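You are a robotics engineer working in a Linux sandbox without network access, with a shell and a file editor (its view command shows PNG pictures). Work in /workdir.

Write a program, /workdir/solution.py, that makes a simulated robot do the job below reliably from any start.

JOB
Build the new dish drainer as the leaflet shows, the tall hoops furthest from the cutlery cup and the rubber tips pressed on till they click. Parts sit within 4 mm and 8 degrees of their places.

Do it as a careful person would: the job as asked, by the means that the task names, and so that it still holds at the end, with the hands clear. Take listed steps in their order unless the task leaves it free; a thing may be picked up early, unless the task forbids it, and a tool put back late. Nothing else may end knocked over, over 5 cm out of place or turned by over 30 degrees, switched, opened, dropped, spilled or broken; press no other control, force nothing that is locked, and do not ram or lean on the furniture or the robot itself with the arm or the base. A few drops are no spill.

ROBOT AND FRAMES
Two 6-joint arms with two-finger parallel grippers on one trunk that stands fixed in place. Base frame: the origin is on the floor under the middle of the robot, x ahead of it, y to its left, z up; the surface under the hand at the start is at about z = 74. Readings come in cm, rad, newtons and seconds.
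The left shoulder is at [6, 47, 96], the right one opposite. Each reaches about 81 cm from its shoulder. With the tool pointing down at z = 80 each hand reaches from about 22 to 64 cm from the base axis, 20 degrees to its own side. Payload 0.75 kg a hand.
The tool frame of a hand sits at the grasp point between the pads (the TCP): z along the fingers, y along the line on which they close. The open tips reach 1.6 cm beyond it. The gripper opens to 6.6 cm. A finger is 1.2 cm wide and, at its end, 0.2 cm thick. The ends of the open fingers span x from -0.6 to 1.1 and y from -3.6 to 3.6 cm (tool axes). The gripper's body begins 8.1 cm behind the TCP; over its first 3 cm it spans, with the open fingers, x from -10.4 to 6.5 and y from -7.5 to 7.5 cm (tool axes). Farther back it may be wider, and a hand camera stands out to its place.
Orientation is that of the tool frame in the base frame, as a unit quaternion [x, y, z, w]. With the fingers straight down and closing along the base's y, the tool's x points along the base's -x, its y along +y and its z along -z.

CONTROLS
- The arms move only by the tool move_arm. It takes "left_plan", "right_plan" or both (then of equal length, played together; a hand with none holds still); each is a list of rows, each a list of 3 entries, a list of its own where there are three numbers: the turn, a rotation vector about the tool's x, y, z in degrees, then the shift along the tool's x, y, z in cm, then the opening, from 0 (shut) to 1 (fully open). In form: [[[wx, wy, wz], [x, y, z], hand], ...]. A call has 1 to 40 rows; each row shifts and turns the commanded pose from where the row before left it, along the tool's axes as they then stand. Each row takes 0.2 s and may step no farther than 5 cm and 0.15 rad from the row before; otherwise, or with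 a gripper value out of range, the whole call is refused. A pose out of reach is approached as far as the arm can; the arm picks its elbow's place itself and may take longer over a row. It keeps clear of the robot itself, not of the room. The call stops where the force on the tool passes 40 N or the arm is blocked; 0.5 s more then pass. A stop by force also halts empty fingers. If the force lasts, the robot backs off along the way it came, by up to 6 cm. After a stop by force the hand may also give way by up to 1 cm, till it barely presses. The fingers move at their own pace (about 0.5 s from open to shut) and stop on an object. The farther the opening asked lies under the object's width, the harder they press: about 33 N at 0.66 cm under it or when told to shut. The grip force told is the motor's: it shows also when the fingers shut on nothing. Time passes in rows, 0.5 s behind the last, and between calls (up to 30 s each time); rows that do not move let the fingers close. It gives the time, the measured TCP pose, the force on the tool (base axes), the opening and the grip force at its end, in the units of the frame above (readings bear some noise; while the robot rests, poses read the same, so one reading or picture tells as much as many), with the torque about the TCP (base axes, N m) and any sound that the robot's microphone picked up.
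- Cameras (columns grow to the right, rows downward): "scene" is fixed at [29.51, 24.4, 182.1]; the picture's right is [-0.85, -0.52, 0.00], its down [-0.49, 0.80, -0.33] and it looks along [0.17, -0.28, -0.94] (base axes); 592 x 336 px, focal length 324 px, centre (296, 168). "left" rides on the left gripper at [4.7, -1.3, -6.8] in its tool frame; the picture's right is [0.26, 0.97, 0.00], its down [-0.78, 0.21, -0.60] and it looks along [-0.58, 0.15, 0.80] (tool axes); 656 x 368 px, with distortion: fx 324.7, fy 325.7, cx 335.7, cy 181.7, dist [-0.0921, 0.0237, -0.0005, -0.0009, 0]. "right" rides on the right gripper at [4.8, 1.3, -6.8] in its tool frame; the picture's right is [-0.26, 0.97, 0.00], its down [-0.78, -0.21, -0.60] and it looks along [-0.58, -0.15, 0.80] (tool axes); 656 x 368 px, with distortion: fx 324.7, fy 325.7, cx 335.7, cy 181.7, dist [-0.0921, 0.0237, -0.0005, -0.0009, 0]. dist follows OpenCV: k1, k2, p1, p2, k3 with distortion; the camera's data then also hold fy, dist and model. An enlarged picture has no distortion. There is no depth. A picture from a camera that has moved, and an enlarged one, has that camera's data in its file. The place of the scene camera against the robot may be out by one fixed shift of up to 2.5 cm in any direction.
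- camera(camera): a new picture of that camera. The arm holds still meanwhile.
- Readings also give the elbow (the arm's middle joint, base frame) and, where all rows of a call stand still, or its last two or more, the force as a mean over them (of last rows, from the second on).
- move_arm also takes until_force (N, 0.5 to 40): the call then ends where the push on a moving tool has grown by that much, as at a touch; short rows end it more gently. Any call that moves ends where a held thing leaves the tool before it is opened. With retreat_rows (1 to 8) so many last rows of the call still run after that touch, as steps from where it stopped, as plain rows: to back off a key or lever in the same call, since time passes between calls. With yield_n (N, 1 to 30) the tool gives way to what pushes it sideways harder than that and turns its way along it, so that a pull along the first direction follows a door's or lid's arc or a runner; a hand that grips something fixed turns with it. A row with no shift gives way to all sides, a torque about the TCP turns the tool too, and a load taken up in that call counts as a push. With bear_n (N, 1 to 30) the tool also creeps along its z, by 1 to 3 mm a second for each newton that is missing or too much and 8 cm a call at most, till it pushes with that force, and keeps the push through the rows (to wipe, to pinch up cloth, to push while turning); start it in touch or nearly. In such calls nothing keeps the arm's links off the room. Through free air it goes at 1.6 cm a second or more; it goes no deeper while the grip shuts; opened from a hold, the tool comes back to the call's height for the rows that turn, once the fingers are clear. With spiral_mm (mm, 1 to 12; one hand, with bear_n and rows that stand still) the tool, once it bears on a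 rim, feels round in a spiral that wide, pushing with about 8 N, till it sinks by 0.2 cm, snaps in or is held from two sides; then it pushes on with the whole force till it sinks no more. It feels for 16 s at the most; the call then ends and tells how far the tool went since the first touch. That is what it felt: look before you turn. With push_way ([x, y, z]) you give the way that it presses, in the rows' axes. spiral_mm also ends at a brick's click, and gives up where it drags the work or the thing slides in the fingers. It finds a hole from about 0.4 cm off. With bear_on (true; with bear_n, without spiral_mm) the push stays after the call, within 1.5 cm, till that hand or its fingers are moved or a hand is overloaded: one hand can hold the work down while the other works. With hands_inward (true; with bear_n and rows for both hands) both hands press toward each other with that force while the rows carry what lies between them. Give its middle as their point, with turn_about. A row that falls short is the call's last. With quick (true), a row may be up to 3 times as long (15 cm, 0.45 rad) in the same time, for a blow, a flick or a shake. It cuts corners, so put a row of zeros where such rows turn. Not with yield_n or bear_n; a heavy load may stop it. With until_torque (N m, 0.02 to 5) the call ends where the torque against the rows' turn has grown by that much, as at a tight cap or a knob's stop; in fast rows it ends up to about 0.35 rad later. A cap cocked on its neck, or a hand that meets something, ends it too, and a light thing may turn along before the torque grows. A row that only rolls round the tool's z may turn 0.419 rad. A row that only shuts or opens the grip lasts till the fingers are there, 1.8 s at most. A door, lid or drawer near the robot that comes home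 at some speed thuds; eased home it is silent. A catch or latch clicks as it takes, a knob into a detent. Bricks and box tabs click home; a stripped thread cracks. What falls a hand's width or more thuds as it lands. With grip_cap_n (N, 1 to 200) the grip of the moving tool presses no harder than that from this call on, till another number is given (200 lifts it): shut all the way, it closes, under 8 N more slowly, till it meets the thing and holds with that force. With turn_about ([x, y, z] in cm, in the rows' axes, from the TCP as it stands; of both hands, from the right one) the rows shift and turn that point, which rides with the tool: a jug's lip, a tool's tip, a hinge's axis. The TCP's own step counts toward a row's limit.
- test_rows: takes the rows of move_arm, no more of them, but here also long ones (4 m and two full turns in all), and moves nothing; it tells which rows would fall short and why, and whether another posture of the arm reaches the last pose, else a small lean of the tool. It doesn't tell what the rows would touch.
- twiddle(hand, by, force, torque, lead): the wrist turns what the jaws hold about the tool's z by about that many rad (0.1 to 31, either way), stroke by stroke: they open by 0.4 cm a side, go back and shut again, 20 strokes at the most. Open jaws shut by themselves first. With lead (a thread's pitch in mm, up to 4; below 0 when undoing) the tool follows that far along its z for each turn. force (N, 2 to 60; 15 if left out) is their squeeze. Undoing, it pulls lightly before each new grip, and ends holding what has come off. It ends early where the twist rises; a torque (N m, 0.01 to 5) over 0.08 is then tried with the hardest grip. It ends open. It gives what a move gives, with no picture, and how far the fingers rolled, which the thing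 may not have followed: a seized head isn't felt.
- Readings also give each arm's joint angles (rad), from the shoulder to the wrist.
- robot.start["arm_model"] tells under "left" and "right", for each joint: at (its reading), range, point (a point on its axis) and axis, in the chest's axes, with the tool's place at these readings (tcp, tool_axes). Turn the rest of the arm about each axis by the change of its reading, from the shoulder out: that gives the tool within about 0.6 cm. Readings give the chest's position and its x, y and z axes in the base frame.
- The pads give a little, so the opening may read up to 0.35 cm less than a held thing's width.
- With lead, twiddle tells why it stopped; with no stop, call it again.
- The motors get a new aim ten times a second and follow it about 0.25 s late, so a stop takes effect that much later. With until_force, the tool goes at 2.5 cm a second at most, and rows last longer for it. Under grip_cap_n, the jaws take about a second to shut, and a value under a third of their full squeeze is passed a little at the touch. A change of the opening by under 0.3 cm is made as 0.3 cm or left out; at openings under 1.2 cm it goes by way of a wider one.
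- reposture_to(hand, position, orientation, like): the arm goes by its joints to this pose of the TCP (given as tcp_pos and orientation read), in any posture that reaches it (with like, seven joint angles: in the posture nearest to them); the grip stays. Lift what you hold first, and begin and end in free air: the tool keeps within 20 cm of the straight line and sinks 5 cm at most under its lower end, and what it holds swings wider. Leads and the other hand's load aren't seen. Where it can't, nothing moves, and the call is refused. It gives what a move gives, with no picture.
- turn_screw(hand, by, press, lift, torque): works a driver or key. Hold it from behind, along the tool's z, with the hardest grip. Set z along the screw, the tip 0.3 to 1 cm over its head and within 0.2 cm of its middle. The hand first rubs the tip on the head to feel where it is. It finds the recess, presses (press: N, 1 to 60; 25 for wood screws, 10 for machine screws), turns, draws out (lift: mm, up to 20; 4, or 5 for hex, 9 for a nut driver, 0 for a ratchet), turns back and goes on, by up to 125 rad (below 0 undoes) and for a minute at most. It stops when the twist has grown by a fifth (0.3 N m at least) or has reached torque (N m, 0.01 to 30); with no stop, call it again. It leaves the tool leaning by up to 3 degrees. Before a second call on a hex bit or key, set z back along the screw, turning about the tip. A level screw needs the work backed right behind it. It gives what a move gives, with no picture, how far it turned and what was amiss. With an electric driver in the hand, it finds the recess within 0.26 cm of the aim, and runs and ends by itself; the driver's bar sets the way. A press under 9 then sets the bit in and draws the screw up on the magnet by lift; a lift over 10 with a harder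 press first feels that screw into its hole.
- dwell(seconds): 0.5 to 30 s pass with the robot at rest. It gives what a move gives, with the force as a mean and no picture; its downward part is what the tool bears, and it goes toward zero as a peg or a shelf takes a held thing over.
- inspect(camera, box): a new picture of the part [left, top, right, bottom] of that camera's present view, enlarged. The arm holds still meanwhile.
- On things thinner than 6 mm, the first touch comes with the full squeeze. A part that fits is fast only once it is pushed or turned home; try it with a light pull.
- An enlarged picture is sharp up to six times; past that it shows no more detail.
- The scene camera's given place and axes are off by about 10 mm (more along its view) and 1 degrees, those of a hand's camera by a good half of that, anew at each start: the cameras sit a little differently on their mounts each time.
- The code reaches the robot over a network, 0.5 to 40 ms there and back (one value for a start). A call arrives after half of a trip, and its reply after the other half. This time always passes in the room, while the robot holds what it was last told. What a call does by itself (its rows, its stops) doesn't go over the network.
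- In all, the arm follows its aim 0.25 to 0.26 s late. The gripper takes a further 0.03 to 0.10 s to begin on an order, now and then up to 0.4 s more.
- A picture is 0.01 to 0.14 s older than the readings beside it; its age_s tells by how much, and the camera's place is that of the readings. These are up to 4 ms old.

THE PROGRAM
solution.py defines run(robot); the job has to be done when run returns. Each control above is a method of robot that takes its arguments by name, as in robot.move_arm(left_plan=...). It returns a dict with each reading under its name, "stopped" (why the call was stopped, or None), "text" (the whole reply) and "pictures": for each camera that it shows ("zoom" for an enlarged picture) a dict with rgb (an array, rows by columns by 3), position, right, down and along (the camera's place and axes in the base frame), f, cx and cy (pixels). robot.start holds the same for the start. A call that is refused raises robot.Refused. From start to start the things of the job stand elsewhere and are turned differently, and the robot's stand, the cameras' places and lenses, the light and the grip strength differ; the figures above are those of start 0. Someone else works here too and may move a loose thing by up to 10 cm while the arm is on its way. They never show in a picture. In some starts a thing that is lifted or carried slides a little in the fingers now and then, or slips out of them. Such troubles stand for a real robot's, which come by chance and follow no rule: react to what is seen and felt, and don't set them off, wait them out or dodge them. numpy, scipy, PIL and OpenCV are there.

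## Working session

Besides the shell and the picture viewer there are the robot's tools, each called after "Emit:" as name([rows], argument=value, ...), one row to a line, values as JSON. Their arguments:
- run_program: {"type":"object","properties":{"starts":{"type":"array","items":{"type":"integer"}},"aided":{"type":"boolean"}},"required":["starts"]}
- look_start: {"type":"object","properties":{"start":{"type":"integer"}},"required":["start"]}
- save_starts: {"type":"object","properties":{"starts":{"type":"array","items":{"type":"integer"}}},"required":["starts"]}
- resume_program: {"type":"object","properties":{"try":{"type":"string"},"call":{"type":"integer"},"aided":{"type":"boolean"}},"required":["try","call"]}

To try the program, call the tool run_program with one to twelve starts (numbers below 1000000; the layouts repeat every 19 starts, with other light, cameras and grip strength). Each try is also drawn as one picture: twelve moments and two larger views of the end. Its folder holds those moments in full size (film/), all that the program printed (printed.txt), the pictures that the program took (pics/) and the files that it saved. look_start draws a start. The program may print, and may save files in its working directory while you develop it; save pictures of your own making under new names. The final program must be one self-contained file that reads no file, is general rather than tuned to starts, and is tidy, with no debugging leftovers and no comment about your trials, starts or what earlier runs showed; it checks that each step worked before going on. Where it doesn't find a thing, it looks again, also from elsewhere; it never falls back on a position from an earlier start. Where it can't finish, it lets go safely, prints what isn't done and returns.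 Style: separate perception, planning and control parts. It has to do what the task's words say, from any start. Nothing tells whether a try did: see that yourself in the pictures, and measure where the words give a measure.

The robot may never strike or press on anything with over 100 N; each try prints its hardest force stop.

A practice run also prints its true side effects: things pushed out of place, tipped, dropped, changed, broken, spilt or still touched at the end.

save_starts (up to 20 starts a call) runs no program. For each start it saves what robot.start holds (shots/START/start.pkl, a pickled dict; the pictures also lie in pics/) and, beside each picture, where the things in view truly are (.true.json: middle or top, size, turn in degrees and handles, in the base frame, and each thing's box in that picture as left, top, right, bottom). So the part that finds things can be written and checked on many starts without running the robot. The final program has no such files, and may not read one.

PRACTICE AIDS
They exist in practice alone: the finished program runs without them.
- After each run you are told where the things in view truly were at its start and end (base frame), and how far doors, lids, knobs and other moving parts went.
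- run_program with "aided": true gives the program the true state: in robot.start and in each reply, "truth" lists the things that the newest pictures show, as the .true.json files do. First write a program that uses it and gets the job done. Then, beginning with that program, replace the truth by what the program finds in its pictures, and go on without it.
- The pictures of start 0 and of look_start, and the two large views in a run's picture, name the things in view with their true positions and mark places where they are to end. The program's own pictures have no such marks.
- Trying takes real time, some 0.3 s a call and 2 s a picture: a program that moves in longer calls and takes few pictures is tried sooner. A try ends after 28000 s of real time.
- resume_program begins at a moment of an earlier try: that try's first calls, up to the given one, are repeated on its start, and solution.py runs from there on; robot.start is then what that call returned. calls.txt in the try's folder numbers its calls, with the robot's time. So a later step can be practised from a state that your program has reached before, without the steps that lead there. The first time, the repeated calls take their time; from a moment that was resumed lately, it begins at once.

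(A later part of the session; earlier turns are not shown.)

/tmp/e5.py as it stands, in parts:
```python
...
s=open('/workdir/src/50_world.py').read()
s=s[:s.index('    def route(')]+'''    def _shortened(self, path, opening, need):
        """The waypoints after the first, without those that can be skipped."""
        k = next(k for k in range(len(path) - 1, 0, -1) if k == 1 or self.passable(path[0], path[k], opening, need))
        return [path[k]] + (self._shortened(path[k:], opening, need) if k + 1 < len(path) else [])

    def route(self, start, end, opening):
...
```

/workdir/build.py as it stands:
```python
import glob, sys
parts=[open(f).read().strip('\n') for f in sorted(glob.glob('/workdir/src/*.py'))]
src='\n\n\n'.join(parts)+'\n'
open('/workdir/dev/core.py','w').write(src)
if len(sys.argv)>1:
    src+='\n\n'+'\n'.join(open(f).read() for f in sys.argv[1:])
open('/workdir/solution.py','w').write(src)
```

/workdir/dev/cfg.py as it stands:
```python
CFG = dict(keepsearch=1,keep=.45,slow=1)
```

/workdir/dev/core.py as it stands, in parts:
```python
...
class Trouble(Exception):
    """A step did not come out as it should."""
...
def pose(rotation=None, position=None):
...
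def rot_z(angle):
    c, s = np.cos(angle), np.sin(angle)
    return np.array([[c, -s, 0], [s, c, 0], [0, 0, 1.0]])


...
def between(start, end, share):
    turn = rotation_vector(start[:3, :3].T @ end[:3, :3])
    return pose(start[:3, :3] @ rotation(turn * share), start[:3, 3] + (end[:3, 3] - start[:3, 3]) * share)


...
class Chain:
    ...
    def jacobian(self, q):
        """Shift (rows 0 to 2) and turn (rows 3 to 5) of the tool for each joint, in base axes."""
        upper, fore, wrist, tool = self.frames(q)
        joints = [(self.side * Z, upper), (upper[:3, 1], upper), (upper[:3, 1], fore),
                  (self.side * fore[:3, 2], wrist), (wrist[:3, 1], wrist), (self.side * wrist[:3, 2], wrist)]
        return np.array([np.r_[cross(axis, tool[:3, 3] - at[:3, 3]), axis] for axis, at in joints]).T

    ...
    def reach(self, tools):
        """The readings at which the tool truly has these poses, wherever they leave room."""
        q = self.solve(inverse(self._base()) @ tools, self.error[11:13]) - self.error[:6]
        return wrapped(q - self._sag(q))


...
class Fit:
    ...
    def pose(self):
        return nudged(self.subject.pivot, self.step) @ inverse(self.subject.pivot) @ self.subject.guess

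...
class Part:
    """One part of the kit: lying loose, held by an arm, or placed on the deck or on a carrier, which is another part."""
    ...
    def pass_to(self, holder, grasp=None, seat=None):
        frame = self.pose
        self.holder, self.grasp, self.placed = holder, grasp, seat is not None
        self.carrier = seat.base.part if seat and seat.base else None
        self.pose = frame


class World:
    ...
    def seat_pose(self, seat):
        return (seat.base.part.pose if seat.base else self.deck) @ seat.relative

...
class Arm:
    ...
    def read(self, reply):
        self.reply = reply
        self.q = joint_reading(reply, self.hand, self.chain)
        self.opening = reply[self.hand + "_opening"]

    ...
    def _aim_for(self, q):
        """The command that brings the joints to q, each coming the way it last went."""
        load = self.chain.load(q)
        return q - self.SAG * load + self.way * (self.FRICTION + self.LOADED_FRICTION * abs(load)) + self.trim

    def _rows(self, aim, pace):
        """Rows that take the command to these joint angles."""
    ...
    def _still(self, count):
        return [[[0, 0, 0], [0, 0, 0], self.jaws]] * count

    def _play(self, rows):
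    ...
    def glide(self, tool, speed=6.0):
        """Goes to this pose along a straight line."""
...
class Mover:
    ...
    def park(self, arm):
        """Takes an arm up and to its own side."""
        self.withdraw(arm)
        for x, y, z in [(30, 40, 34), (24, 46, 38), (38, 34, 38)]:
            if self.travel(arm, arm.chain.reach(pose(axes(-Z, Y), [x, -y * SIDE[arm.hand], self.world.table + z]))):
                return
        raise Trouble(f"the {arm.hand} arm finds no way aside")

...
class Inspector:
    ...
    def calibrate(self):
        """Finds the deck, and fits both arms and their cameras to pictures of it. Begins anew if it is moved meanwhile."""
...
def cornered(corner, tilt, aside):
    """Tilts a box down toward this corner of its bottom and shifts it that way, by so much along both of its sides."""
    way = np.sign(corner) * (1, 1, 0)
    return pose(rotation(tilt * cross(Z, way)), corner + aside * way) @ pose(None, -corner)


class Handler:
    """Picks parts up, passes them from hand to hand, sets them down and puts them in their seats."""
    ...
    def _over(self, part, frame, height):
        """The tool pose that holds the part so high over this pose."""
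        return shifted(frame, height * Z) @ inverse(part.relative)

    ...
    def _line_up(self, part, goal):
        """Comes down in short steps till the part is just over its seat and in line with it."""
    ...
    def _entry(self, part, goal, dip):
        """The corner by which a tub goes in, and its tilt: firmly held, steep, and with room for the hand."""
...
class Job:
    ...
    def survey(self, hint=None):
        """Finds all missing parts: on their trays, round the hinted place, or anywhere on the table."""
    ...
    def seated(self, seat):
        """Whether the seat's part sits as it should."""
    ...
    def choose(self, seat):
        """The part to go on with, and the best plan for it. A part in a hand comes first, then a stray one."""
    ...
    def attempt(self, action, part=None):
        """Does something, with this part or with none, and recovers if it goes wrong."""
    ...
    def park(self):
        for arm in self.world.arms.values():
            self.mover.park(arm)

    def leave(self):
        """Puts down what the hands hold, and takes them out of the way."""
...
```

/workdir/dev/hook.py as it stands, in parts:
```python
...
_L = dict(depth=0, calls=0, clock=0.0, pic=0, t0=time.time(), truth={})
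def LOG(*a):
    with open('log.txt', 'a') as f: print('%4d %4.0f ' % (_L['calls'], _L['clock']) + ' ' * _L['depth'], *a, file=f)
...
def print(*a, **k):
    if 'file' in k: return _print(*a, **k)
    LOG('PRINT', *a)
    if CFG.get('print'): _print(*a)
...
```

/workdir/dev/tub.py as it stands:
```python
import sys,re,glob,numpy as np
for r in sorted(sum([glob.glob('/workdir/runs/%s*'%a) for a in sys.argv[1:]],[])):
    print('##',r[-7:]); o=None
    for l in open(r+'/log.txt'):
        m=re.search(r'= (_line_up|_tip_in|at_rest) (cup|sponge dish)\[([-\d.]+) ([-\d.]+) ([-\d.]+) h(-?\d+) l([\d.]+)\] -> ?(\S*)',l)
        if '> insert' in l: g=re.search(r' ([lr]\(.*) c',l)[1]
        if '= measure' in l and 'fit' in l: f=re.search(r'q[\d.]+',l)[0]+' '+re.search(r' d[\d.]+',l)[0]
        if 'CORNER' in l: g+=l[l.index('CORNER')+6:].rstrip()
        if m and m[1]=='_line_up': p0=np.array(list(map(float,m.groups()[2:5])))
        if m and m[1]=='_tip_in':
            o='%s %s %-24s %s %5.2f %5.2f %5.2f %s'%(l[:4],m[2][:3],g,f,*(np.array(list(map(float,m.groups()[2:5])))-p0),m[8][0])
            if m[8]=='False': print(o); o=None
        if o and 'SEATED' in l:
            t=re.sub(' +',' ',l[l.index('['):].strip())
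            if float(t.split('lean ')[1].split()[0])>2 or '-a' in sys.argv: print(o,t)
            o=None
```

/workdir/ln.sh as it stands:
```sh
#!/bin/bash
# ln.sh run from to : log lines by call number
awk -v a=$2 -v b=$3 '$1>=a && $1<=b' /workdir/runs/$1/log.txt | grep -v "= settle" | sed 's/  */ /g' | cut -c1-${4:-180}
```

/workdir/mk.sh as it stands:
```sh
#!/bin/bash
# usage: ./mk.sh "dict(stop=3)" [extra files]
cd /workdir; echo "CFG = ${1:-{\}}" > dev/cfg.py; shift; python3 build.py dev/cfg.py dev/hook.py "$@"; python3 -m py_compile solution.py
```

```bash
cd /workdir; python3 lg.py 034 | grep -v "^ *$\|cali" | sed 's/pickR inseR//g' | cut -c1-200 | head -90; python3 dev/tub.py 034 | cut -c1-220 | head -60
```

```text
## 034_start30
16 sponge dish:  0.08 b4 b7
    @150 PRINT Looking again, as the sponge dish did not go in.
    reco inseR 0.09 0.68/8.6
    @187 PRINT The sponge dish does not sit right.
     0.31 b4 b7 0.10/0.5  0.07 0.01/0.1  OUT 0.06 0.02/0.1  0.10 b4 b7
    @404 PRINT Looking again, as the sponge dish did not go in.
    reco inseR 0.09 b4 b7
    @441 PRINT Looking again, as the sponge dish did not go in.
    reco inseR 0.12 0.07/0.5  0.05 b4 b7
    @515 PRINT Looking again, as the sponge dish did not go in.
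    reco inseR 0.05 b4 b7
    @544 PRINT Looking again, as the sponge dish did not go in.
    reco inseR 0.03 b4 b7
    @579 PRINT Looking again, as the sponge dish did not go in.
    reco inseR 0.07 1.12/1.0
    @615 PRINT The sponge dish does not sit right.
     0.09 0.37/5.4
    @678 PRINT The sponge dish does not sit right.
     0.07 0.14/1.2  0.04 b4 b7
    @764 PRINT Looking again, as the sponge dish did not go in.
    reco inseR 0.04 b4 b7
    @799 PRINT Looking again, as the sponge dish did not go in.
    reco inseR 0.08 0.09/0.2  0.09 b4 b7
    @894 PRINT Looking again, as the sponge dish did not go in.
    reco inseR 0.09 b4 b7
    @922 PRINT Looking again, as the sponge dish did not go in.
    reco inseR 0.03 0.22/0.7  0.05 0.18/1.9
17 cup:  0.10 0.05/0.3  0.41 0.12/0.2
1097 1909  END real 867 cpu 84 mb 383
## 034_start32
16 sponge dish:  0.30 0.59/5.2
    @154 PRINT The sponge dish does not sit right.
     0.04 0.24/0.7  0.03 0.09/0.4  0.02 0.12/0.7  0.04 0.22/0.1  (q0.51 024) 0.05 1.21/1.1
    @386 PRINT The sponge dish does not sit right.
     0.06 0.10/0.5  0.06 0.63/5.6
    @489 PRINT The sponge dish does not sit right.
     0.09 0.14/0.9  0.08 0.87/9.1
    @575 PRINT The sponge dish does not sit right.
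     0.03 0.11/0.2  0.07 0.85/0.9
    @683 PRINT The sponge dish does not sit right.
     0.07 0.14/0.6
17 cup:  0.05 0.25/0.4  0.20 0.25/0.1
 833 1492  END real 688 cpu 75 mb 373
## 034_start34
16 sponge dish:  0.06 0.07/0.4  0.09 b4 b7
    @225 PRINT Looking again, as the sponge dish did not go in.
    reco inseR 0.05 0.09/0.8  0.02 0.13/0.6  0.07 b4 b7
    @340 PRINT Looking again, as the sponge dish did not go in.
    reco inseR 0.07 b4 b7
    @368 PRINT Looking again, as the sponge dish did not go in.
    reco inseR 0.05 0.21/0.3  0.10 b4 b7
    @452 PRINT Looking again, as the sponge dish did not go in.
    reco inseR 0.06 0.12/0.4  0.07 b4 b7
    @537 PRINT Looking again, as the sponge dish did not go in.
    reco inseR 0.04 0.12/0.2  0.03 0.13/0.3  0.05 0.12/0.2
17 cup:  0.05 0.35/0.3  0.10 0.34/0.1
 757 1361  END real 636 cpu 64 mb 384
## 034_start49
16 sponge dish:  0.05 0.10/0.2  0.03 0.62/8.8
    @204 PRINT The sponge dish does not sit right.
     0.06 0.18/0.8  0.12 0.09/1.0  0.06 0.61/5.3
    @345 PRINT The sponge dish does not sit right.
     0.04 b4 b7
    @381 PRINT Looking again, as the sponge dish did not go in.
    reco inseR 0.06 0.15/0.9  0.06 0.18/1.3  0.08 b4 b7
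    @499 PRINT Looking again, as the sponge dish did not go in.
    reco inseR 0.07 0.05/0.6  0.01 0.41/6.6
    @574 PRINT The sponge dish does not sit right.
     0.07 0.68/8.9
    @617 PRINT The sponge dish does not sit right.
     0.13 0.17/0.8  0.12 0.13/0.3
17 cup:  0.08 0.19/0.0 pickR (glance q0.64 060) inseR 0.27 0.18/0.4
 837 1560  END real 722 cpu 75 mb 383
## 034_start50
16 sponge dish:  0.07 0.55/4.9
    @162 PRINT The sponge dish does not sit right.
     0.04 0.45/5.5
    @208 PRINT The sponge dish does not sit right.
    pickR (glance q0.57 009) inseR 0.06 0.17/0.7  0.05 0.18/1.2  0.05 b4 b7
    @347 PRINT Looking again, as the sponge dish did not go in.
    reco inseR 0.05 0.42/4.7
    @384 PRINT The sponge dish does not sit right.
    pickR (glance q0.45 024) inseR 0.04 b4 b7
    @426 PRINT Looking again, as the sponge dish did not go in.
    reco inseR 0.07 0.81/1.3
    @466 PRINT The sponge dish does not sit right.
     0.07 0.03/0.9  0.06 0.07/0.9  0.09 0.04/1.3  0.09 0.04/1.4  0.02 b4 b7
    @709 PRINT Looking again, as the sponge dish did not go in.
    reco inseR 0.02 b4 b7
## start30
 149 spo r(3.3,-1.2,2.5 p30 l0 [-0.13  0.12] q0.71  d0.055 -0.36  0.63 -1.41 F
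 179 spo r(3.3,-1.3,2.6 p29 l1 [-0.13  0.12] q0.84  d0.089 -0.26  0.86 -1.58 T [0.17 0.54 0.38] lean 8.6 turn -0.7
 403 spo r(3.2,-1.2,2.3 p30 l0 [-0.13  0.12] q0.83  d0.066 -0.31  0.71 -1.42 F
 440 spo r(3.2,-1.2,2.5 p29 l1 [-0.13  0.12] q0.81  d0.098 -0.38  0.66 -1.69 F
 514 spo r(3.3,-1.2,2.4 p30 l0 [-0.13  0.12] q0.77  d0.058 -0.27  0.71 -1.39 F
 543 spo r(3.3,-1.3,2.4 p30 l2 [-0.13  0.12] q0.85  d0.060 -0.24  0.62 -1.44 F
 578 spo r(3.2,-1.3,2.6 p29 l2 [-0.13  0.12] q0.68  d0.063 -0.38  0.68 -1.36 F
 666 spo r(3.3,-1.1,2.4 p29 l0 [-0.13  0.12] q0.64  d0.050 -0.29  0.62 -1.72 T [-0.05 0.22 0.29] lean 5.4 turn -1.2
 763 spo r(3.3,-1.2,2.4 p29 l0 [-0.13  0.12] q0.82  d0.093 -0.23  0.71 -1.56 F
 798 spo r(3.2,-1.2,2.6 p30 l1 [-0.13  0.12] q0.81  d0.059 -0.40  0.59 -1.36 F
 893 spo r(3.4,-1.1,2.5 p29 l0 [-0.13  0.12] q0.71  d0.050 -0.30  0.63 -1.27 F
 921 spo r(3.3,-1.2,2.3 p29 l0 [-0.13  0.12] q0.87  d0.065 -0.19  0.55 -1.41 F
## start32
 144 spo r(3.4,0.1,2.5 p5 l0 [-0.13  0.12] q0.74  d0.064  0.15  0.53 -1.46 T [0.23 0.06 0.54] lean 5.2 turn 0.9
 480 spo r(3.3,-1.2,2.4 p30 l0 [-0.13  0.12] q0.73  d0.059  0.03  0.26 -1.73 T [0.42 0.09 0.46] lean 5.6 turn -0.4
 565 spo r(3.3,-1.2,2.2 p29 l0 [-0.13  0.12] q0.59  d0.058 -0.32  0.96 -1.66 T [-0.03 0.76 0.43] lean 9.1 turn -1.8
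## start34
 224 spo r(3.3,-1.1,2.6 p29 l0 [-0.11  0.13] q0.94  d0.061 -0.39  0.71 -1.15 F
 339 spo r(3.3,-1.2,2.4 p29 l0 [-0.11  0.13] q0.69  d0.070 -0.17  0.67 -1.59 F
 367 spo r(3.4,-1.2,2.8 p29 l0 [-0.11  0.13] q0.92  d0.053 -0.19  0.70 -1.28 F
 451 spo r(3.3,-1.2,2.5 p30 l0 [-0.11  0.13] q0.85  d0.065 -0.28  0.74 -1.01 F
 536 spo r(3.3,-1.3,2.5 p30 l0 [-0.11  0.13] q0.73  d0.055 -0.30  0.66 -1.44 F
## start49
 194 spo r(3.2,-1.2,2.4 p29 l0 [-0.13  0.12] q0.72  d0.064 -0.37  0.89 -1.74 T [0.18 0.49 0.34] lean 8.8 turn -0.6
 337 spo r(3.4,-1.2,2.3 p29 l0 [-0.13  0.12] q0.74  d0.065  0.09  0.13 -1.77 T [ 0.41 -0.08 0.44] lean 5.3 turn -0.5
 380 spo r(3.2,-1.3,2.4 p30 l0 [-0.13  0.12] q0.66  d0.076 -0.24  0.64 -1.54 F
 498 spo r(3.3,-1.2,2.4 p30 l0 [-0.13  0.12] q0.73  d0.070 -0.48  0.74 -1.79 F
 562 spo r(3.3,-1.2,2.5 p29 l0 [-0.13  0.12] q0.73  d0.064 -0.28  0.33 -2.01 T [ 0.1 -0.01 0.4 ] lean 6.6 turn -0.5
 610 spo r(3.4,-1.3,2.4 p25 l0 [-0.13  0.12] q0.72  d0.056 -0.21  0.77 -1.62 T [0.15 0.46 0.48] lean 8.9 turn -1.0
## start50
 152 spo r(-1.9,2.7,2.6 p10 l0 [-0.12  0.13] q0.81  d0.068  0.15  0.16 -1.40 T [0.29 0.03 0.47] lean 4.9 turn -0.2
 198 spo r(-1.9,2.6,2.5 p10 l0 [-0.12  0.13] q0.87  d0.063 -0.10  0.24 -1.74 T [ 0.23 -0.02 0.39] lean 5.5 turn 0.2
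 346 spo r(-1.9,2.6,2.6 p9 l0 [-0.12  0.13] q0.67  d0.069 -0.12  0.55 -1.56 F
 374 spo r(-2.0,2.8,2.9 p11 l1 [-0.12  0.13] q0.87  d0.057 -0.09  0.16 -1.90 T [0.21 0. 0.36] lean 4.7 turn -1.2
 425 spo r(-2.0,2.7,2.6 p0 l0 [ 0.12 -0.13] q0.77  d0.069  0.51 -0.72 -1.31 F
 708 spo r(-1.9,2.6,2.5 p10 l0 [-0.12  0.12] q0.88  d0.059 -0.22  0.70 -1.65 F
 740 spo r(-1.8,2.8,2.8 p10 l0 [-0.12  0.12] q0.69  d0.055 -0.15  0.62 -1.57 F
## start53
 156 spo r(3.3,-0.0,2.5 p15 l0 [-0.11  0.14] q0.91  d0.064 -0.29  0.57 -1.68 T [0.06 0.44 0.43] lean 9.0 turn 0.3
 293 spo r(3.3,-1.1,2.3 p29 l0 [-0.11  0.14] q0.85  d0.067  0.04  0.25 -1.88 T [0.4 0.03 0.57] lean 4.0 turn 0.6
 383 spo r(3.3,-1.1,2.4 p29 l0 [-0.11  0.14] q0.67  d0.052 -0.22  0.74 -1.45 F
 409 spo r(3.3,-1.1,2.6 p29 l1 [-0.11  0.14] q0.89  d0.054  0.15  0.22 -1.74 T [0.72 0.02 0.55] lean 7.5 turn -0.5
```

```bash
cd /workdir; grep -h "slow miss\|bear\|_tip_in\|SEATED spo\|= measure\|_line_up" runs/034_start30/log.txt | sed 's/  */ /g' | cut -c1-130 | sed -n 1,75p
```

```text
 118 239 = measure left 0.80 1 -> fit q1.00 n65 v1 d0.043 step [ 0. -0. 0.] [ 0.02 -0. -0. ] 002_measure
 127 258 = measure left -> fit q0.71 n284 v4 d0.055 step [-1. -1.2 1. ] [0.12 0. 0.02] 003_measure
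 143 279 = _line_up sponge dish[59.93 -10.55 77.50 h-177 l10.2] -> 0.08 
 144 281 slow miss [0.03 0.05 0.02] turn 0.1
 145 282 slow miss [ 0.28 -0.36 0.01] turn 0.6
 146 286 slow miss [0.2 0.2 0.57] turn 0.8
 148 288 bear 4 off [ 0.18 0.49 -0.02] F [9.1, 7.1, 4.0] turn 1.0
 149 289 bear 7 off [ 0.03 0.31 -0.06] F [4.6, 4.1, 10.3] turn 0.4
 149 289 = _tip_in sponge dish[59.57 -9.92 76.09 h-178 l0.4] -> False 
 155 300 = measure left 0.80 1 -> fit q1.00 n70 v1 d0.045 step [0. 0. 0.] [ 0. -0.01 -0. ] 004_measure
 164 326 = measure left -> fit q0.84 n131 v2 d0.089 step [-1.6 1. 0.3] [ 0.2 -0.04 0.19] 005_measure
 175 343 = _line_up sponge dish[59.82 -10.59 77.40 h-177 l9.8] -> 0.09 
 176 344 slow miss [ 0. 0.02 -0.11] turn 0.3
 177 346 slow miss [ 0.3 -0.48 -0.12] turn 0.7
 178 350 slow miss [0.06 0.15 0.3 ] turn 0.3
 179 351 = _tip_in sponge dish[59.56 -9.73 75.82 h-178 l1.1] -> True 
 187 365 = measure left -> fit q0.89 n116 v2 d0.068 step [-0.1 -0. 0. ] [ 0. -0. 0.] 006_measure
 187 365 SEATED sponge dish [0.17 0.54 0.38] lean 8.6 turn -0.7
 201 386 = measure left 0.80 1 -> fit q1.00 n57 v1 d0.057 step [-0. -0. 0.] [ 0. 0.01 -0. ] 008_measure
 208 397 = measure left -> fit q0.90 n177 v3 d0.061 step [-2.1 1.2 0.4] [ 0.07 -0.13 -0.18] 009_measure
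 228 419 = _line_up sponge dish[59.60 -10.02 77.66 h2 l7.2] -> 0.31 
 229 420 slow miss [-0.04 -0.02 0.09] turn 0.2
 230 422 slow miss [-0.32 0.38 0.16] turn 0.4
 231 425 slow miss [0.17 0.04 0.64] turn 0.7
 233 427 bear 4 off [0.17 0.07 0. ] F [-8.9, -9.1, 3.8] turn 0.5
 234 428 bear 7 off [-0.25 0.08 -0.55] F [-14.0, -12.5, 4.3] turn 0.5
 234 428 = _tip_in sponge dish[59.48 -10.51 75.58 h2 l0.5] -> True 
 245 454 = measure left -> fit q0.92 n179 v4 d0.053 step [ 0.3 -0.4 -0.1] [-0. -0.08 -0.05] 010_measure
 245 454 SEATED sponge dish [-0.01 -0.09 -0.05] lean 0.5 turn -0.1
 258 476 = measure left 0.80 1 -> fit q1.00 n73 v1 d0.046 step [-0. 0. -0.1] [ 0.02 -0.07 -0. ] 012_measure
 263 488 = measure left -> fit q0.86 n125 v2 d0.065 step [-1.2 -0.9 0.3] [-0.02 0.13 -0.01] 013_measure
 283 510 = _line_up sponge dish[59.84 -10.62 77.37 h-177 l10.0] -> 0.07 
 284 511 slow miss [-0.09 -0.01 -0.04] turn 0.3
 285 513 slow miss [ 0.14 -0.33 -0.01] turn 0.2
 286 517 slow miss [ 0.09 -0.22 -0.02] turn 0.4
 287 518 = _tip_in sponge dish[59.48 -10.29 75.43 h-178 l0.3] -> True 
 295 540 = measure left -> fit q0.91 n108 v2 d0.063 step [-0.1 0. -0.3] [ 0. -0.01 -0.01] 014_measure
 295 540 SEATED sponge dish [-0. 0.01 -0.01] lean 0.1 turn -0.3
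 310 560 = measure left 0.80 1 -> fit q1.00 n67 v1 d0.043 step [ 0. 0. -0.1] [ 0.02 -0.05 -0. ] 016_measure
 319 575 = measure left -> fit q0.88 n146 v2 d0.146 step [-1.7 -0.9 -0.1] [ 0.22 -0.02 0.12] 017_measure
 328 597 = measure left -> fit q0.85 n209 v3 d0.062 step [-0.2 -1.1 -0.3] [-0.08 0.03 -0.29] 018_measure
 350 623 = _line_up sponge dish[59.94 -10.59 77.57 h-177 l10.2] -> 0.06 
 351 626 slow miss [-0.01 -0.04 0.07] turn 0.1
 352 628 slow miss [ 0.34 -0.39 0.09] turn 0.8
 353 631 slow miss [ 0.25 -0.27 0.18] turn 0.6
 354 632 = _tip_in sponge dish[59.61 -10.36 75.74 h-178 l0.2] -> True 
 361 647 = measure left -> fit q0.97 n112 v2 d0.064 step [-0. 0.1 -0.3] [ 0.01 -0.01 -0.02] 019_measure
 361 647 SEATED sponge dish [-0.01 0.01 -0.02] lean 0.1 turn -0.3
 377 670 = measure left 0.80 1 -> fit q1.00 n51 v1 d0.043 step [ 0. 0. -0.1] [ 0.02 -0.07 -0. ] 021_measure
 382 683 = measure left -> fit q0.83 n128 v2 d0.066 step [-1.3 -0.4 0.1] [0.09 0.03 0.12] 022_measure
 397 699 = _line_up sponge dish[59.97 -10.64 77.48 h-178 l10.3] -> 0.10 
 398 700 slow miss [-0.02 0.08 0.15] turn 0.4
 399 702 slow miss [ 0.32 -0.39 0.02] turn 0.4
 400 706 slow miss [0.12 0.12 0.53] turn 0.5
 402 708 bear 4 off [ 0.1 0.31 -0. ] F [4.9, 2.6, 5.4] turn 1.0
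 403 708 bear 7 off [ 0.11 0.28 -0.03] F [3.7, 3.8, 7.4] turn 0.8
 403 708 = _tip_in sponge dish[59.66 -9.93 76.06 h-177 l0.7] -> False 
 409 718 = measure left 0.80 1 -> fit q1.00 n58 v1 d0.045 step [ 0. 0. -0.1] [-0.01 -0.06 -0. ] 023_measure
 418 741 = measure left -> fit q0.81 n145 v2 d0.098 step [-0.2 0.3 0.8] [0.02 0.09 0.15] 024_measure
 434 762 = _line_up sponge dish[59.96 -10.54 77.62 h-177 l10.2] -> 0.09 
 435 764 slow miss [0.02 0.01 0.02] turn 0.4
 436 765 slow miss [ 0.11 -0.34 -0.24] turn 0.9
 437 769 slow miss [0.17 0.18 0.38] turn 0.6
 439 770 bear 4 off [ 0.07 0.37 -0.03] F [-0.9, -0.5, 6.4] turn 0.6
 440 771 bear 7 off [ 0.03 0.34 -0.01] F [-6.3, -2.5, 9.3] turn 0.6
 440 771 = _tip_in sponge dish[59.58 -9.88 75.93 h-177 l0.3] -> False 
 446 781 = measure left 0.80 1 -> fit q1.00 n49 v1 d0.051 step [ 0. -0. -0.1] [ 0.02 -0.04 -0. ] 025_measure
 451 791 = measure left -> fit q0.87 n126 v2 d0.069 step [-0.4 -0.4 -0.1] [-0.2 -0.12 -0.4 ] 026_measure
 472 817 = _line_up sponge dish[59.97 -10.81 77.46 h-177 l10.3] -> 0.12 
 473 818 slow miss [ 0.1 -0. 0.13] turn 0.3
 474 820 slow miss [ 0.21 -0.22 0.21] turn 0.6
 475 824 slow miss [ 0.03 -0.16 0.07] turn 0.1
 476 825 = _tip_in sponge dish[59.50 -10.31 75.58 h-178 l0.3] -> True 
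 485 844 = measure left -> fit q0.93 n150 v3 d0.051 step [-0. 0.5 -0.2] [-0.04 -0.03 -0.06] 027_measure
 485 844 SEATED sponge dish [ 0.03 0.03 -0.06] lean 0.5 turn -0.2
```

```bash
cd /workdir
cat > dev/s_var.py <<'E'
def _cap(arm, n):
    arm.read(arm.robot.move_arm(**{arm.hand + '_plan': arm._still(2), 'grip_cap_n': n}))
def _push(arm, tool, force, steps=1):
    start = arm.tool; rows = []; last = arm.q
    for k in range(steps):
        q = arm.chain.reach(between(start, tool, (k + 1) / steps))
        arm.way = np.clip((q - last) / 0.0015, -1, 1); last = q
        rows += arm._rows(arm._aim_for(q) + force @ arm.chain.jacobian(q)[:3] / arm.STIFFNESS, 0.1)
    arm._play(rows)
    LOG('push miss', (arm.tool - tool)[:3, 3].round(2))
def _variant(s, part, goal):
    v = _L['variant']; arm = part.holder; dip = part.kind.depth - 0.7
    corner, tilt = s._entry(part, goal, dip); tilt = min(tilt, 0.09)
    at = lambda share, aside, h, yaw=0: s._over(part, goal @ pose(rot_z(yaw), corner) @ pose(None, -corner) @ cornered(corner, share * tilt, aside), h)
    s._line_up(part, goal @ cornered(corner, tilt, -0.3))
    arm.glide(at(1, -0.3, dip), 2)
    way = goal[:3, :3] @ (np.sign(corner) * (1, 1, 0))
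    if v in 'AB':
        _cap(arm, 3)
        arm.glide(at(1, 0.35, dip - 0.1), 2)
        arm.glide(at(0, 0.4, -0.3), 2)
        if v == 'B':
            for yaw in (0.04, -0.04, 0): arm.glide(at(-0.3 * (yaw != 0), 0.4, -0.3, yaw), 2)
        _cap(arm, 200)
    elif v == 'C':
        arm.glide(at(1, 0.3, dip), 2)
        f = 1.5 * way - 4 * Z
        _push(arm, at(1, 0.1, 0), f)
        _push(arm, at(0.4, 0.1, 0), f, 2)
        for share, yaw in [(0.3, 0.03), (0.2, -0.03), (0, 0)]: _push(arm, at(share, 0.1, 0, yaw), f)
    elif v == 'D':
        arm.glide(at(1, 0.45, dip - 0.1), 2)
    return True
Handler._tip_in = _variant
def _script(job):
    w=job.world; job.park(); job.inspector.calibrate(); job.survey()
    for seat in job.seats[:16]:
        p=Part(w,seat.kind,w.seat_pose(seat)); w.parts.append(p); p.pass_to(None,seat=seat); seat.part=p
    seat=job.seats[16]; job.seats=job.seats[:17]
    try:
        job.attempt(job.draw_near)
        for v in CFG['variants']:
            _L['variant']=v
            for _ in range(8):
                part, plan = job.choose(seat); part.mishaps=0
                job.attempt(functools.partial(job.advance, seat, part, plan), part)
                if seat.part: break
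            else: raise Trouble('stuck')
            LOG('VARIANT', v, job.seated(seat))
            seat.part.pass_to(None); seat.part=None
    except Trouble as e: print('gave up',e)
    job.leave()
CFG['script']=_script
E
cat > dev/var.py <<'E'
import sys,glob,collections,re
tot=collections.defaultdict(list)
for r in sorted(glob.glob('/workdir/runs/%s*'%sys.argv[1])):
    o=[]
    for l in open(r+'/log.txt'):
        if 'SEATED' in l: t=re.sub(' +',' ',l[l.index('['):].strip()).replace('lean ','l').replace('turn ','t')
        if '> insert' in l: g=re.search(r' ([lr]\(.*) c',l)[1]
        if 'PRINT' in l or 'Traceback' in l or '!!' in l: o.append('\n   '+re.sub(' +',' ',l.strip())[:150]+'\n')
        if 'VARIANT' in l:
            v,ok=l.split()[-2:]; tot[v].append(ok=='True'); o.append(v+'+' if ok=='True' else '%s-@%s%s'%(v,l.split()[0],t))
    print(r[-7:],*o)
for v in sorted(tot): print(v,sum(tot[v]),len(tot[v]))
E
./mk.sh "dict(keepsearch=1,keep=.3,slow=1,variants='ABCD'*5)" dev/s_var.py; python3 -c "import solution"; rm -rf runs/03[234]*/pics runs/02*/pics; df -h /workdir | tail -1
```

```text
/dev/vda        252G  6.2G   76G   8% /
```

Emit:
run_program(starts=[30,53,50,32])

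```text
start 30: the program ran to its end; ended at 1907 s after 1058 calls; force stops 0; side effects: none; picture: runs/035_start30/film.png
truly, at the start (base frame, cm): drainer deck middle [52.3, 0.6, 75.5], turned -87.0 degrees; tall plate hoop middle [55.4, 41.3, 79.3], turned -89.0 degrees; tall plate hoop middle [40.1, 32.5, 79.3], turned -89.0 degrees; tall plate hoop middle [55.5, 32.7, 79.3], turned -89.0 degrees; tall plate hoop middle [40.0, 41.1, 79.3], turned -89.0 degrees; low saucer hoop middle [55.5, 37.0, 77.6], turned -89.0 degrees; low saucer hoop middle [40.2, 28.2, 77.6], turned -89.0 degrees; low saucer hoop middle [55.6, 28.4, 77.6], turned -89.0 degrees; low saucer hoop middle [40.1, 36.8, 77.6], turned -89.0 degrees; beech drainer handle middle [55.6, 24.1, 77.4], turned -89.0 degrees; beech drainer handle middle [40.2, 23.9, 77.4], turned -89.0 degrees; beech glass post middle [60.7, -23.5, 80.4], turned -90.0 degrees; beech glass post middle [60.7, -29.0, 80.4], turned -90.0 degrees; beech glass post middle [60.7, -34.5, 80.4], turned -90.0 degrees; black cutlery cup middle [48.4, -25.5, 78.4], turned -90.0 degrees; teal cutlery divider middle [53.9, -37.5, 79.3], turned -90.0 degrees
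truly, at the end (base frame, cm): drainer deck middle [51.7, 0.6, 75.5], turned -89.0 degrees; tall plate hoop middle [55.4, 41.3, 79.3], turned -89.0 degrees; tall plate hoop middle [40.1, 32.5, 79.3], turned -89.0 degrees; tall plate hoop middle [55.5, 32.7, 79.3], turned -89.0 degrees; tall plate hoop middle [40.0, 41.1, 79.3], turned -89.0 degrees; low saucer hoop middle [55.5, 37.0, 77.6], turned -89.0 degrees; low saucer hoop middle [40.2, 28.2, 77.6], turned -89.0 degrees; low saucer hoop middle [55.6, 28.4, 77.6], turned -89.0 degrees; low saucer hoop middle [40.1, 36.8, 77.6], turned -89.0 degrees; beech drainer handle middle [55.6, 24.1, 77.4], turned -89.0 degrees; beech drainer handle middle [40.2, 23.9, 77.4], turned -89.0 degrees; beech glass post middle [60.7, -23.5, 80.4], turned -90.0 degrees; beech glass post middle [60.7, -29.0, 80.4], turned -90.0 degrees; beech glass post middle [60.7, -34.5, 80.4], turned -90.0 degrees; black cutlery cup middle [48.4, -25.5, 78.4], turned -90.0 degrees; teal cutlery divider middle [53.9, -37.5, 79.3], turned -90.0 degrees

start 53: the program ran to its end; ended at 2065 s after 1136 calls; force stops 0; side effects: none; picture: runs/035_start53/film.png
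truly, at the start (base frame, cm): drainer deck middle [56.6, 1.1, 75.5], turned -91.0 degrees; tall plate hoop middle [61.2, 42.0, 79.3], turned -88.0 degrees; tall plate hoop middle [46.2, 32.8, 79.3], turned -88.0 degrees; tall plate hoop middle [61.6, 33.4, 79.3], turned -88.0 degrees; tall plate hoop middle [45.8, 41.4, 79.3], turned -88.0 degrees; low saucer hoop middle [61.4, 37.7, 77.6], turned -88.0 degrees; low saucer hoop middle [46.3, 28.5, 77.6], turned -88.0 degrees; low saucer hoop middle [61.7, 29.1, 77.6], turned -88.0 degrees; low saucer hoop middle [46.0, 37.1, 77.6], turned -88.0 degrees; beech drainer handle middle [61.9, 24.8, 77.4], turned -88.0 degrees; beech drainer handle middle [46.5, 24.2, 77.4], turned -88.0 degrees; beech glass post middle [69.0, -25.2, 80.4], turned -96.0 degrees; beech glass post middle [68.4, -30.7, 80.4], turned -96.0 degrees; beech glass post middle [67.9, -36.2, 80.4], turned -96.0 degrees; black cutlery cup middle [56.6, -25.9, 78.4], turned -96.0 degrees; teal cutlery divider middle [60.8, -38.4, 79.3], turned -96.0 degrees
truly, at the end (base frame, cm): drainer deck middle [53.9, 0.4, 75.5], turned -96.0 degrees; tall plate hoop middle [61.2, 42.0, 79.3], turned -88.0 degrees; tall plate hoop middle [46.2, 32.8, 79.3], turned -88.0 degrees; tall plate hoop middle [61.6, 33.4, 79.3], turned -88.0 degrees; tall plate hoop middle [45.8, 41.4, 79.3], turned -88.0 degrees; low saucer hoop middle [61.4, 37.7, 77.6], turned -88.0 degrees; low saucer hoop middle [46.3, 28.5, 77.6], turned -88.0 degrees; low saucer hoop middle [61.7, 29.1, 77.6], turned -88.0 degrees; low saucer hoop middle [46.0, 37.1, 77.6], turned -88.0 degrees; beech drainer handle middle [61.9, 24.8, 77.4], turned -88.0 degrees; beech drainer handle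 middle [46.5, 24.2, 77.4], turned -88.0 degrees; beech glass post middle [69.0, -25.2, 80.4], turned -96.0 degrees; beech glass post middle [68.4, -30.7, 80.4], turned -96.0 degrees; beech glass post middle [67.9, -36.2, 80.4], turned -96.0 degrees; black cutlery cup middle [56.6, -25.9, 78.4], turned -96.0 degrees; teal cutlery divider middle [60.8, -38.4, 79.3], turned -96.0 degrees

start 50: the program ran to its end; ended at 2029 s after 1135 calls; force stops 0; side effects: none; picture: runs/035_start50/film.png
truly, at the start (base frame, cm): drainer deck middle [47.0, -4.0, 75.5], turned -91.0 degrees; tall plate hoop middle [52.1, 39.4, 79.3], turned -95.0 degrees; tall plate hoop middle [36.0, 32.2, 79.3], turned -95.0 degrees; tall plate hoop middle [51.3, 30.8, 79.3], turned -95.0 degrees; tall plate hoop middle [36.8, 40.8, 79.3], turned -95.0 degrees; low saucer hoop middle [51.7, 35.1, 77.6], turned -95.0 degrees; low saucer hoop middle [35.6, 28.0, 77.6], turned -95.0 degrees; low saucer hoop middle [50.9, 26.6, 77.6], turned -95.0 degrees; low saucer hoop middle [36.4, 36.5, 77.6], turned -95.0 degrees; beech drainer handle middle [50.5, 22.3, 77.4], turned -95.0 degrees; beech drainer handle middle [35.2, 23.7, 77.4], turned -95.0 degrees; beech glass post middle [59.1, -29.7, 80.4], turned -95.0 degrees; beech glass post middle [58.7, -35.2, 80.4], turned -95.0 degrees; beech glass post middle [58.2, -40.6, 80.4], turned -95.0 degrees; black cutlery cup middle [46.7, -30.7, 78.4], turned -95.0 degrees; teal cutlery divider middle [51.2, -43.1, 79.3], turned -95.0 degrees
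truly, at the end (base frame, cm): drainer deck middle [46.8, -3.9, 75.5], turned -91.0 degrees; tall plate hoop middle [52.1, 39.4, 79.3], turned -95.0 degrees; tall plate hoop middle [36.0, 32.2, 79.3], turned -95.0 degrees; tall plate hoop middle [51.3, 30.8, 79.3], turned -95.0 degrees; tall plate hoop middle [36.8, 40.8, 79.3], turned -95.0 degrees; low saucer hoop middle [51.7, 35.1, 77.6], turned -95.0 degrees; low saucer hoop middle [35.6, 28.0, 77.6], turned -95.0 degrees; low saucer hoop middle [50.9, 26.6, 77.6], turned -95.0 degrees; low saucer hoop middle [36.4, 36.5, 77.6], turned -95.0 degrees; beech drainer handle middle [50.5, 22.3, 77.4], turned -95.0 degrees; beech drainer handle middle [35.2, 23.7, 77.4], turned -95.0 degrees; beech glass post middle [59.1, -29.7, 80.4], turned -95.0 degrees; beech glass post middle [58.7, -35.2, 80.4], turned -95.0 degrees; beech glass post middle [58.2, -40.6, 80.4], turned -95.0 degrees; black cutlery cup middle [46.7, -30.7, 78.4], turned -95.0 degrees; teal cutlery divider middle [51.2, -43.1, 79.3], turned -95.0 degrees

start 32: the program ran to its end; ended at 2033 s after 1167 calls; force stops 0; side effects: none; picture: runs/035_start32/film.png
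truly, at the start (base frame, cm): drainer deck middle [48.4, 1.8, 75.5], turned -89.0 degrees; tall plate hoop middle [52.3, 44.5, 79.3], turned -89.0 degrees; tall plate hoop middle [37.1, 35.6, 79.3], turned -89.0 degrees; tall plate hoop middle [52.5, 35.9, 79.3], turned -89.0 degrees; tall plate hoop middle [37.0, 44.2, 79.3], turned -89.0 degrees; low saucer hoop middle [52.4, 40.2, 77.6], turned -89.0 degrees; low saucer hoop middle [37.2, 31.3, 77.6], turned -89.0 degrees; low saucer hoop middle [52.6, 31.6, 77.6], turned -89.0 degrees; low saucer hoop middle [37.0, 39.9, 77.6], turned -89.0 degrees; beech drainer handle middle [52.7, 27.3, 77.4], turned -89.0 degrees; beech drainer handle middle [37.3, 27.0, 77.4], turned -89.0 degrees; beech glass post middle [57.0, -23.8, 80.4], turned -94.0 degrees; beech glass post middle [56.6, -29.3, 80.4], turned -94.0 degrees; beech glass post middle [56.3, -34.8, 80.4], turned -94.0 degrees; black cutlery cup middle [44.6, -25.0, 78.4], turned -94.0 degrees; teal cutlery divider middle [49.3, -37.3, 79.3], turned -94.0 degrees
truly, at the end (base frame, cm): drainer deck middle [47.6, 1.7, 75.5], turned -91.0 degrees; tall plate hoop middle [52.3, 44.5, 79.3], turned -89.0 degrees; tall plate hoop middle [37.1, 35.6, 79.3], turned -89.0 degrees; tall plate hoop middle [52.5, 35.9, 79.3], turned -89.0 degrees; tall plate hoop middle [37.0, 44.2, 79.3], turned -89.0 degrees; low saucer hoop middle [52.4, 40.2, 77.6], turned -89.0 degrees; low saucer hoop middle [37.2, 31.3, 77.6], turned -89.0 degrees; low saucer hoop middle [52.6, 31.6, 77.6], turned -89.0 degrees; low saucer hoop middle [37.0, 39.9, 77.6], turned -89.0 degrees; beech drainer handle middle [52.7, 27.3, 77.4], turned -89.0 degrees; beech drainer handle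 middle [37.3, 27.0, 77.4], turned -89.0 degrees; beech glass post middle [57.0, -23.8, 80.4], turned -94.0 degrees; beech glass post middle [56.6, -29.3, 80.4], turned -94.0 degrees; beech glass post middle [56.3, -34.8, 80.4], turned -94.0 degrees; black cutlery cup middle [44.6, -25.0, 78.4], turned -94.0 degrees; teal cutlery divider middle [49.3, -37.3, 79.3], turned -94.0 degrees
```

```bash
cd /workdir; python3 dev/var.py 035
```

```text
start30 A+ B+ C+ D+ A+ B+ C+ D+ A+ B+ C+ D+ A+ B-@763[-0.02 0.8 0.46] l9.1 t0.3 C+ D+ A-@914[0.59 0. 0.52] l5.3 t-0.9 B+ C+ D+
start32 A-@158[0.12 0.67 0.44] l8.8 t-0.1 B+ C+ D+ A+ B+ C+ D+ A+ B+ C+ D+ A+ B+ C+ D+ A+ B+ C+ D+
start50 A+ B+ C+ D+ A-@379[-0.03 0.73 0.46] l9.8 t0.2 B+ C+ D+ A+ B+ C+ D+ A+ B-@826[0.1 0.03 0.3 ] l6.0 t0.4 C+ D+ A+ B+ C+ D-@1133[0.07 0.12 0.31] l4.5 t-0.3
start53 A+ B+ C+ D+ A+ B-@417[-0.02 0.82 0.43] l8.6 t0.8 C+ D+ 
   525 973 PRINT Looking again, as the fingers did not get round the sponge dish.
 A-@581[0.72 0.09 0.47] l6.6 t-0.5 B-@635[0.19 0.71 0.46] l9.0 t-0.4 C-@698[0.68 0.06 0.53] l9.2 t-0.7 D-@747[0.25 0.15 0.49] l3.6 t1.6 A+ B-@845[0.07 0.52 0.47] l6.1 t-1.0 C+ D+ A-@988[0.18 0.51 0.47] l7.8 t-0.6 B+ C+ D+
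A 15 20
B 15 20
C 19 20
D 18 20
```

```bash
cd /workdir; for r in runs/035_*; do grep -B9 "VARIANT C" $r/log.txt | grep "push miss\|VARIANT" | awk '/VARIANT/{print p, $NF; next}{p=$0}' | sed 's/  */ /g'; done | cut -c1-80 | paste - - ; grep -n "pause\|\.bear(\|\.follow(" src/*.py | cut -c1-170; ./ln.sh 035_start53 500 700 150 | grep -v "slow\|park\|choose" | head -70
```

```text
 239 470 push miss [-0.23 -0.16 -0.4 ] True	 413 771 push miss [-0.39 -0.09 -0.23] True
 610 1109 push miss [-0.08 -0.03 0.18] True	 803 1448 push miss [-0. -0.21 -0.18] True
1007 1816 push miss [-0.18 -0.02 -0. ] True	 268 512 push miss [-0.11 0.01 0.13] True
 452 837 push miss [-0.09 -0.05 0.11] True	 669 1200 push miss [-0.07 0.08 -0.26] True
 879 1548 push miss [-0.12 -0. -0.11] True	1094 1895 push miss [-0.23 -0.13 -0.15] True
 273 505 push miss [-0.05 -0.13 -0.32] True	 464 844 push miss [-0.1 -0.23 -0.26] True
 667 1190 push miss [-0.05 0.05 -0.02] True	 861 1522 push miss [-0.05 -0.16 -0.15] True
1068 1903 push miss [-0.24 -0.16 -0.12] True	 267 522 push miss [-0.08 0.04 0.13] True
 460 862 push miss [ 0.03 0.08 -0.07] True	 689 1255 push miss [0.35 0.07 0.02] False
 888 1620 push miss [-0.17 0.15 0.04] True	1074 1944 push miss [-0.26 0.03 -0.2 ] True
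src/70_arm.py:83:    def follow(self, path, pace=1.0, pause=0, learn=0.0):
src/70_arm.py:84:        """Goes through these joint readings, with pause rows of rest at each."""
src/70_arm.py:88:            rows += self._rows(self._aim_for(q), pace) + self._still(pause)
src/70_arm.py:100:        self.follow(path, speed / 24)
src/70_arm.py:112:            self.follow([self.chain.reach(tool)], learn=0.5)
src/72_mover.py:26:            arm.follow(path, 0.7 if self.world.held_by(arm) else 1.0, pause=1, learn=0.5)
src/76_handler.py:34:        arm.bear(arm.q, 0)
src/76_handler.py:123:            arm.bear(q, force, way)
src/76_handler.py:126:        arm.bear(arm.q, 0)
src/76_handler.py:148:                arm.follow([arm.chain.reach(self._over(part, goal, depth + height))], 0.15, learn=0.6)
src/76_handler.py:160:                arm.bear(arm.chain.reach(self._over(part, goal, reached)), force)
src/76_handler.py:202:                arm.bear(q, force)
 506 944 = _line_up sponge dish[60.91 -11.31 77.22 h175 l7.4] -> 0.08 
 517 966 = measure left -> fit q0.92 n173 v3 d0.057 step [ 0.4 -0.1 0.3] [-0.07 -0.05 0.03] 035_measure
 517 966 = at_rest sponge dish[60.67 -10.92 75.43 h175 l0.4] -> 
 517 966 SEATED sponge dish [0.07 0.06 0.03] lean 0.4 turn 0.3
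 517 966 VARIANT D True
 517 966 > pick sponge dish[60.67 -10.92 75.43 h175 l0.4] r(3.3,-1.2,2.4 p29 l0 c1.4)
 520 968 = glance sponge dish[60.51 -10.89 75.41 h175 l0.4] -> True fit q0.98 n44 v1 d0.110 step [-0.1 0. -0.3] [0.02 0.17 0.02] 036_glance
 525 973 X pick the fingers did not get round the sponge dish 
 525 973 PRINT Looking again, as the fingers did not get round the sponge dish.
 525 973 > recover sponge dish[60.51 -10.89 75.41 h175 l0.4] False
 533 992 = measure right -> fit q0.85 n137 v2 d0.060 step [ 1.2 0.2 -0.7] [-0.05 0.08 -0.15] 037_measure
 533 992 = at_rest sponge dish[60.56 -10.98 75.25 h174 l1.6] -> 
 533 992 > pick sponge dish[60.56 -10.98 75.25 h174 l1.6] r(3.3,-1.2,2.4 p29 l0 c1.4)
 537 1000 = glance sponge dish[60.61 -10.88 75.33 h174 l1.3] -> True fit q0.95 n38 v1 d0.111 step [ 0.4 -0.5 -0.2] [-0.1 -0.02 -0.01] 038_glance
 546 1009 gripped right 0.21
 548 1013 > insert sponge dish[60.71 -10.74 83.98 h174 l1.1] seat sponge dish r(3.3,-1.2,2.4 p30 l0 c1.5)
 551 1016 = measure left 0.80 1 -> fit q1.00 n66 v1 d0.045 step [0. 0. 0.1] [-0.06 0.05 -0. ] 039_measure
 551 1016 = deck left -> 0.13 
 556 1031 = measure left -> fit q0.84 n133 v2 d0.066 step [-1.5 -2.3 0. ] [-0.01 0.19 -0.04] 040_measure
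 556 1031 = in_hand sponge dish[60.62 -10.92 80.84 h175 l2.5] -> 
 557 1034 CORNER [-0.08 0.1 ]
 567 1046 = _line_up sponge dish[60.84 -11.22 76.96 h175 l7.2] -> 0.04 
 581 1076 = measure left -> fit q0.78 n156 v3 d0.060 step [ 1. -0.3 -0.3] [0.02 0.04 0.06] 041_measure
 581 1076 = at_rest sponge dish[61.47 -10.91 75.88 h174 l6.6] -> 
 581 1076 SEATED sponge dish [0.72 0.09 0.47] lean 6.6 turn -0.5
 581 1076 VARIANT A False
 581 1076 > pick sponge dish[61.47 -10.91 75.88 h174 l6.6] r(3.3,-1.2,2.5 p25 l0 c1.1)
 584 1079 = glance sponge dish[61.27 -10.98 75.77 h174 l5.9] -> True fit q0.78 n41 v1 d0.122 step [-0.6 0.6 -0. ] [0.1 0.18 0.02] 042_glance
 594 1088 gripped right 0.21
 596 1092 > insert sponge dish[61.23 -10.89 84.89 h174 l5.8] seat sponge dish r(3.3,-1.2,2.5 p24 l0 c1.9)
 600 1102 = measure left 0.80 1 -> fit q0.97 n64 v1 d0.040 step [0. 0. 0.1] [ 0. 0.02 -0. ] 043_measure
 600 1102 = deck left -> 0.06 
 607 1117 = measure left -> fit q0.73 n187 v3 d0.063 step [-0.6 0.2 0.2] [0.08 0.02 0.26] 044_measure
 607 1117 = in_hand sponge dish[60.61 -10.98 80.81 h174 l0.8] -> 
 608 1125 CORNER [-0.08 0.1 ]
 618 1137 = _line_up sponge dish[60.87 -11.31 77.08 h175 l7.5] -> 0.07 
 635 1172 = measure left -> fit q0.79 n169 v3 d0.062 step [-0.1 -0. 0. ] [ 0. -0. 0.] 045_measure
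 635 1172 = at_rest sponge dish[60.88 -10.07 75.87 h174 l9.0] -> 
 635 1172 SEATED sponge dish [0.19 0.71 0.46] lean 9.0 turn -0.4
 635 1172 VARIANT B False
 635 1172 > pick sponge dish[60.88 -10.07 75.87 h174 l9.0] r(3.3,-1.2,2.5 p19 l0 c0.3)
 638 1174 = glance sponge dish[60.79 -10.04 75.88 h174 l8.9] -> True fit q0.93 n40 v1 d0.108 step [-0. 0.1 -0.6] [0.01 0.11 0. ] 046_glance
 645 1182 gripped right 0.21
 647 1188 > insert sponge dish[60.83 -9.77 89.52 h175 l8.8] seat sponge dish r(3.4,-1.3,2.3 p19 l0 c1.8)
 651 1199 = measure left 0.80 1 -> fit q1.00 n55 v1 d0.042 step [-0. -0. 0.] [-0. 0.14 0. ] 047_measure
 656 1203 = measure left 0.80 3 -> fit q0.97 n158 v3 d0.030 step [0. 0. 0.2] [-0.03 0.11 0.01] 048_measure
 656 1203 = deck left -> 0.17 
 661 1220 = measure left -> fit q0.83 n119 v2 d0.065 step [-1.1 -1.7 -0.1] [-0.03 0.23 -0. ] 049_measure
 661 1220 = in_hand sponge dish[60.42 -10.82 80.82 h175 l2.0] -> 
 662 1224 CORNER [-0.08 0.1 ]
 682 1244 = _line_up sponge dish[61.56 -10.85 78.06 h175 l7.6] -> 0.69 
 685 1249 push miss [ 0.28 -0.05 0.02]
 686 1251 push miss [0.35 0.01 0.03]
 687 1252 push miss [0.38 0.04 0.04]
 688 1254 push miss [0.33 0.01 0.02]
 689 1255 push miss [0.35 0.07 0.02]
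 698 1282 = measure left -> fit q0.84 n155 v3 d0.068 step [-0. 0.1 -0. ] [-0.01 -0. 0.01] 050_measure
 698 1282 = at_rest sponge dish[61.63 -10.95 75.94 h174 l9.2] -> 
 698 1282 SEATED sponge dish [0.68 0.06 0.53] lean 9.2 turn -0.7
 698 1282 VARIANT C False
 698 1282 > pick sponge dish[61.63 -10.95 75.94 h174 l9.2] r(3.3,-1.2,2.5 p19 l0 c1.6)
```

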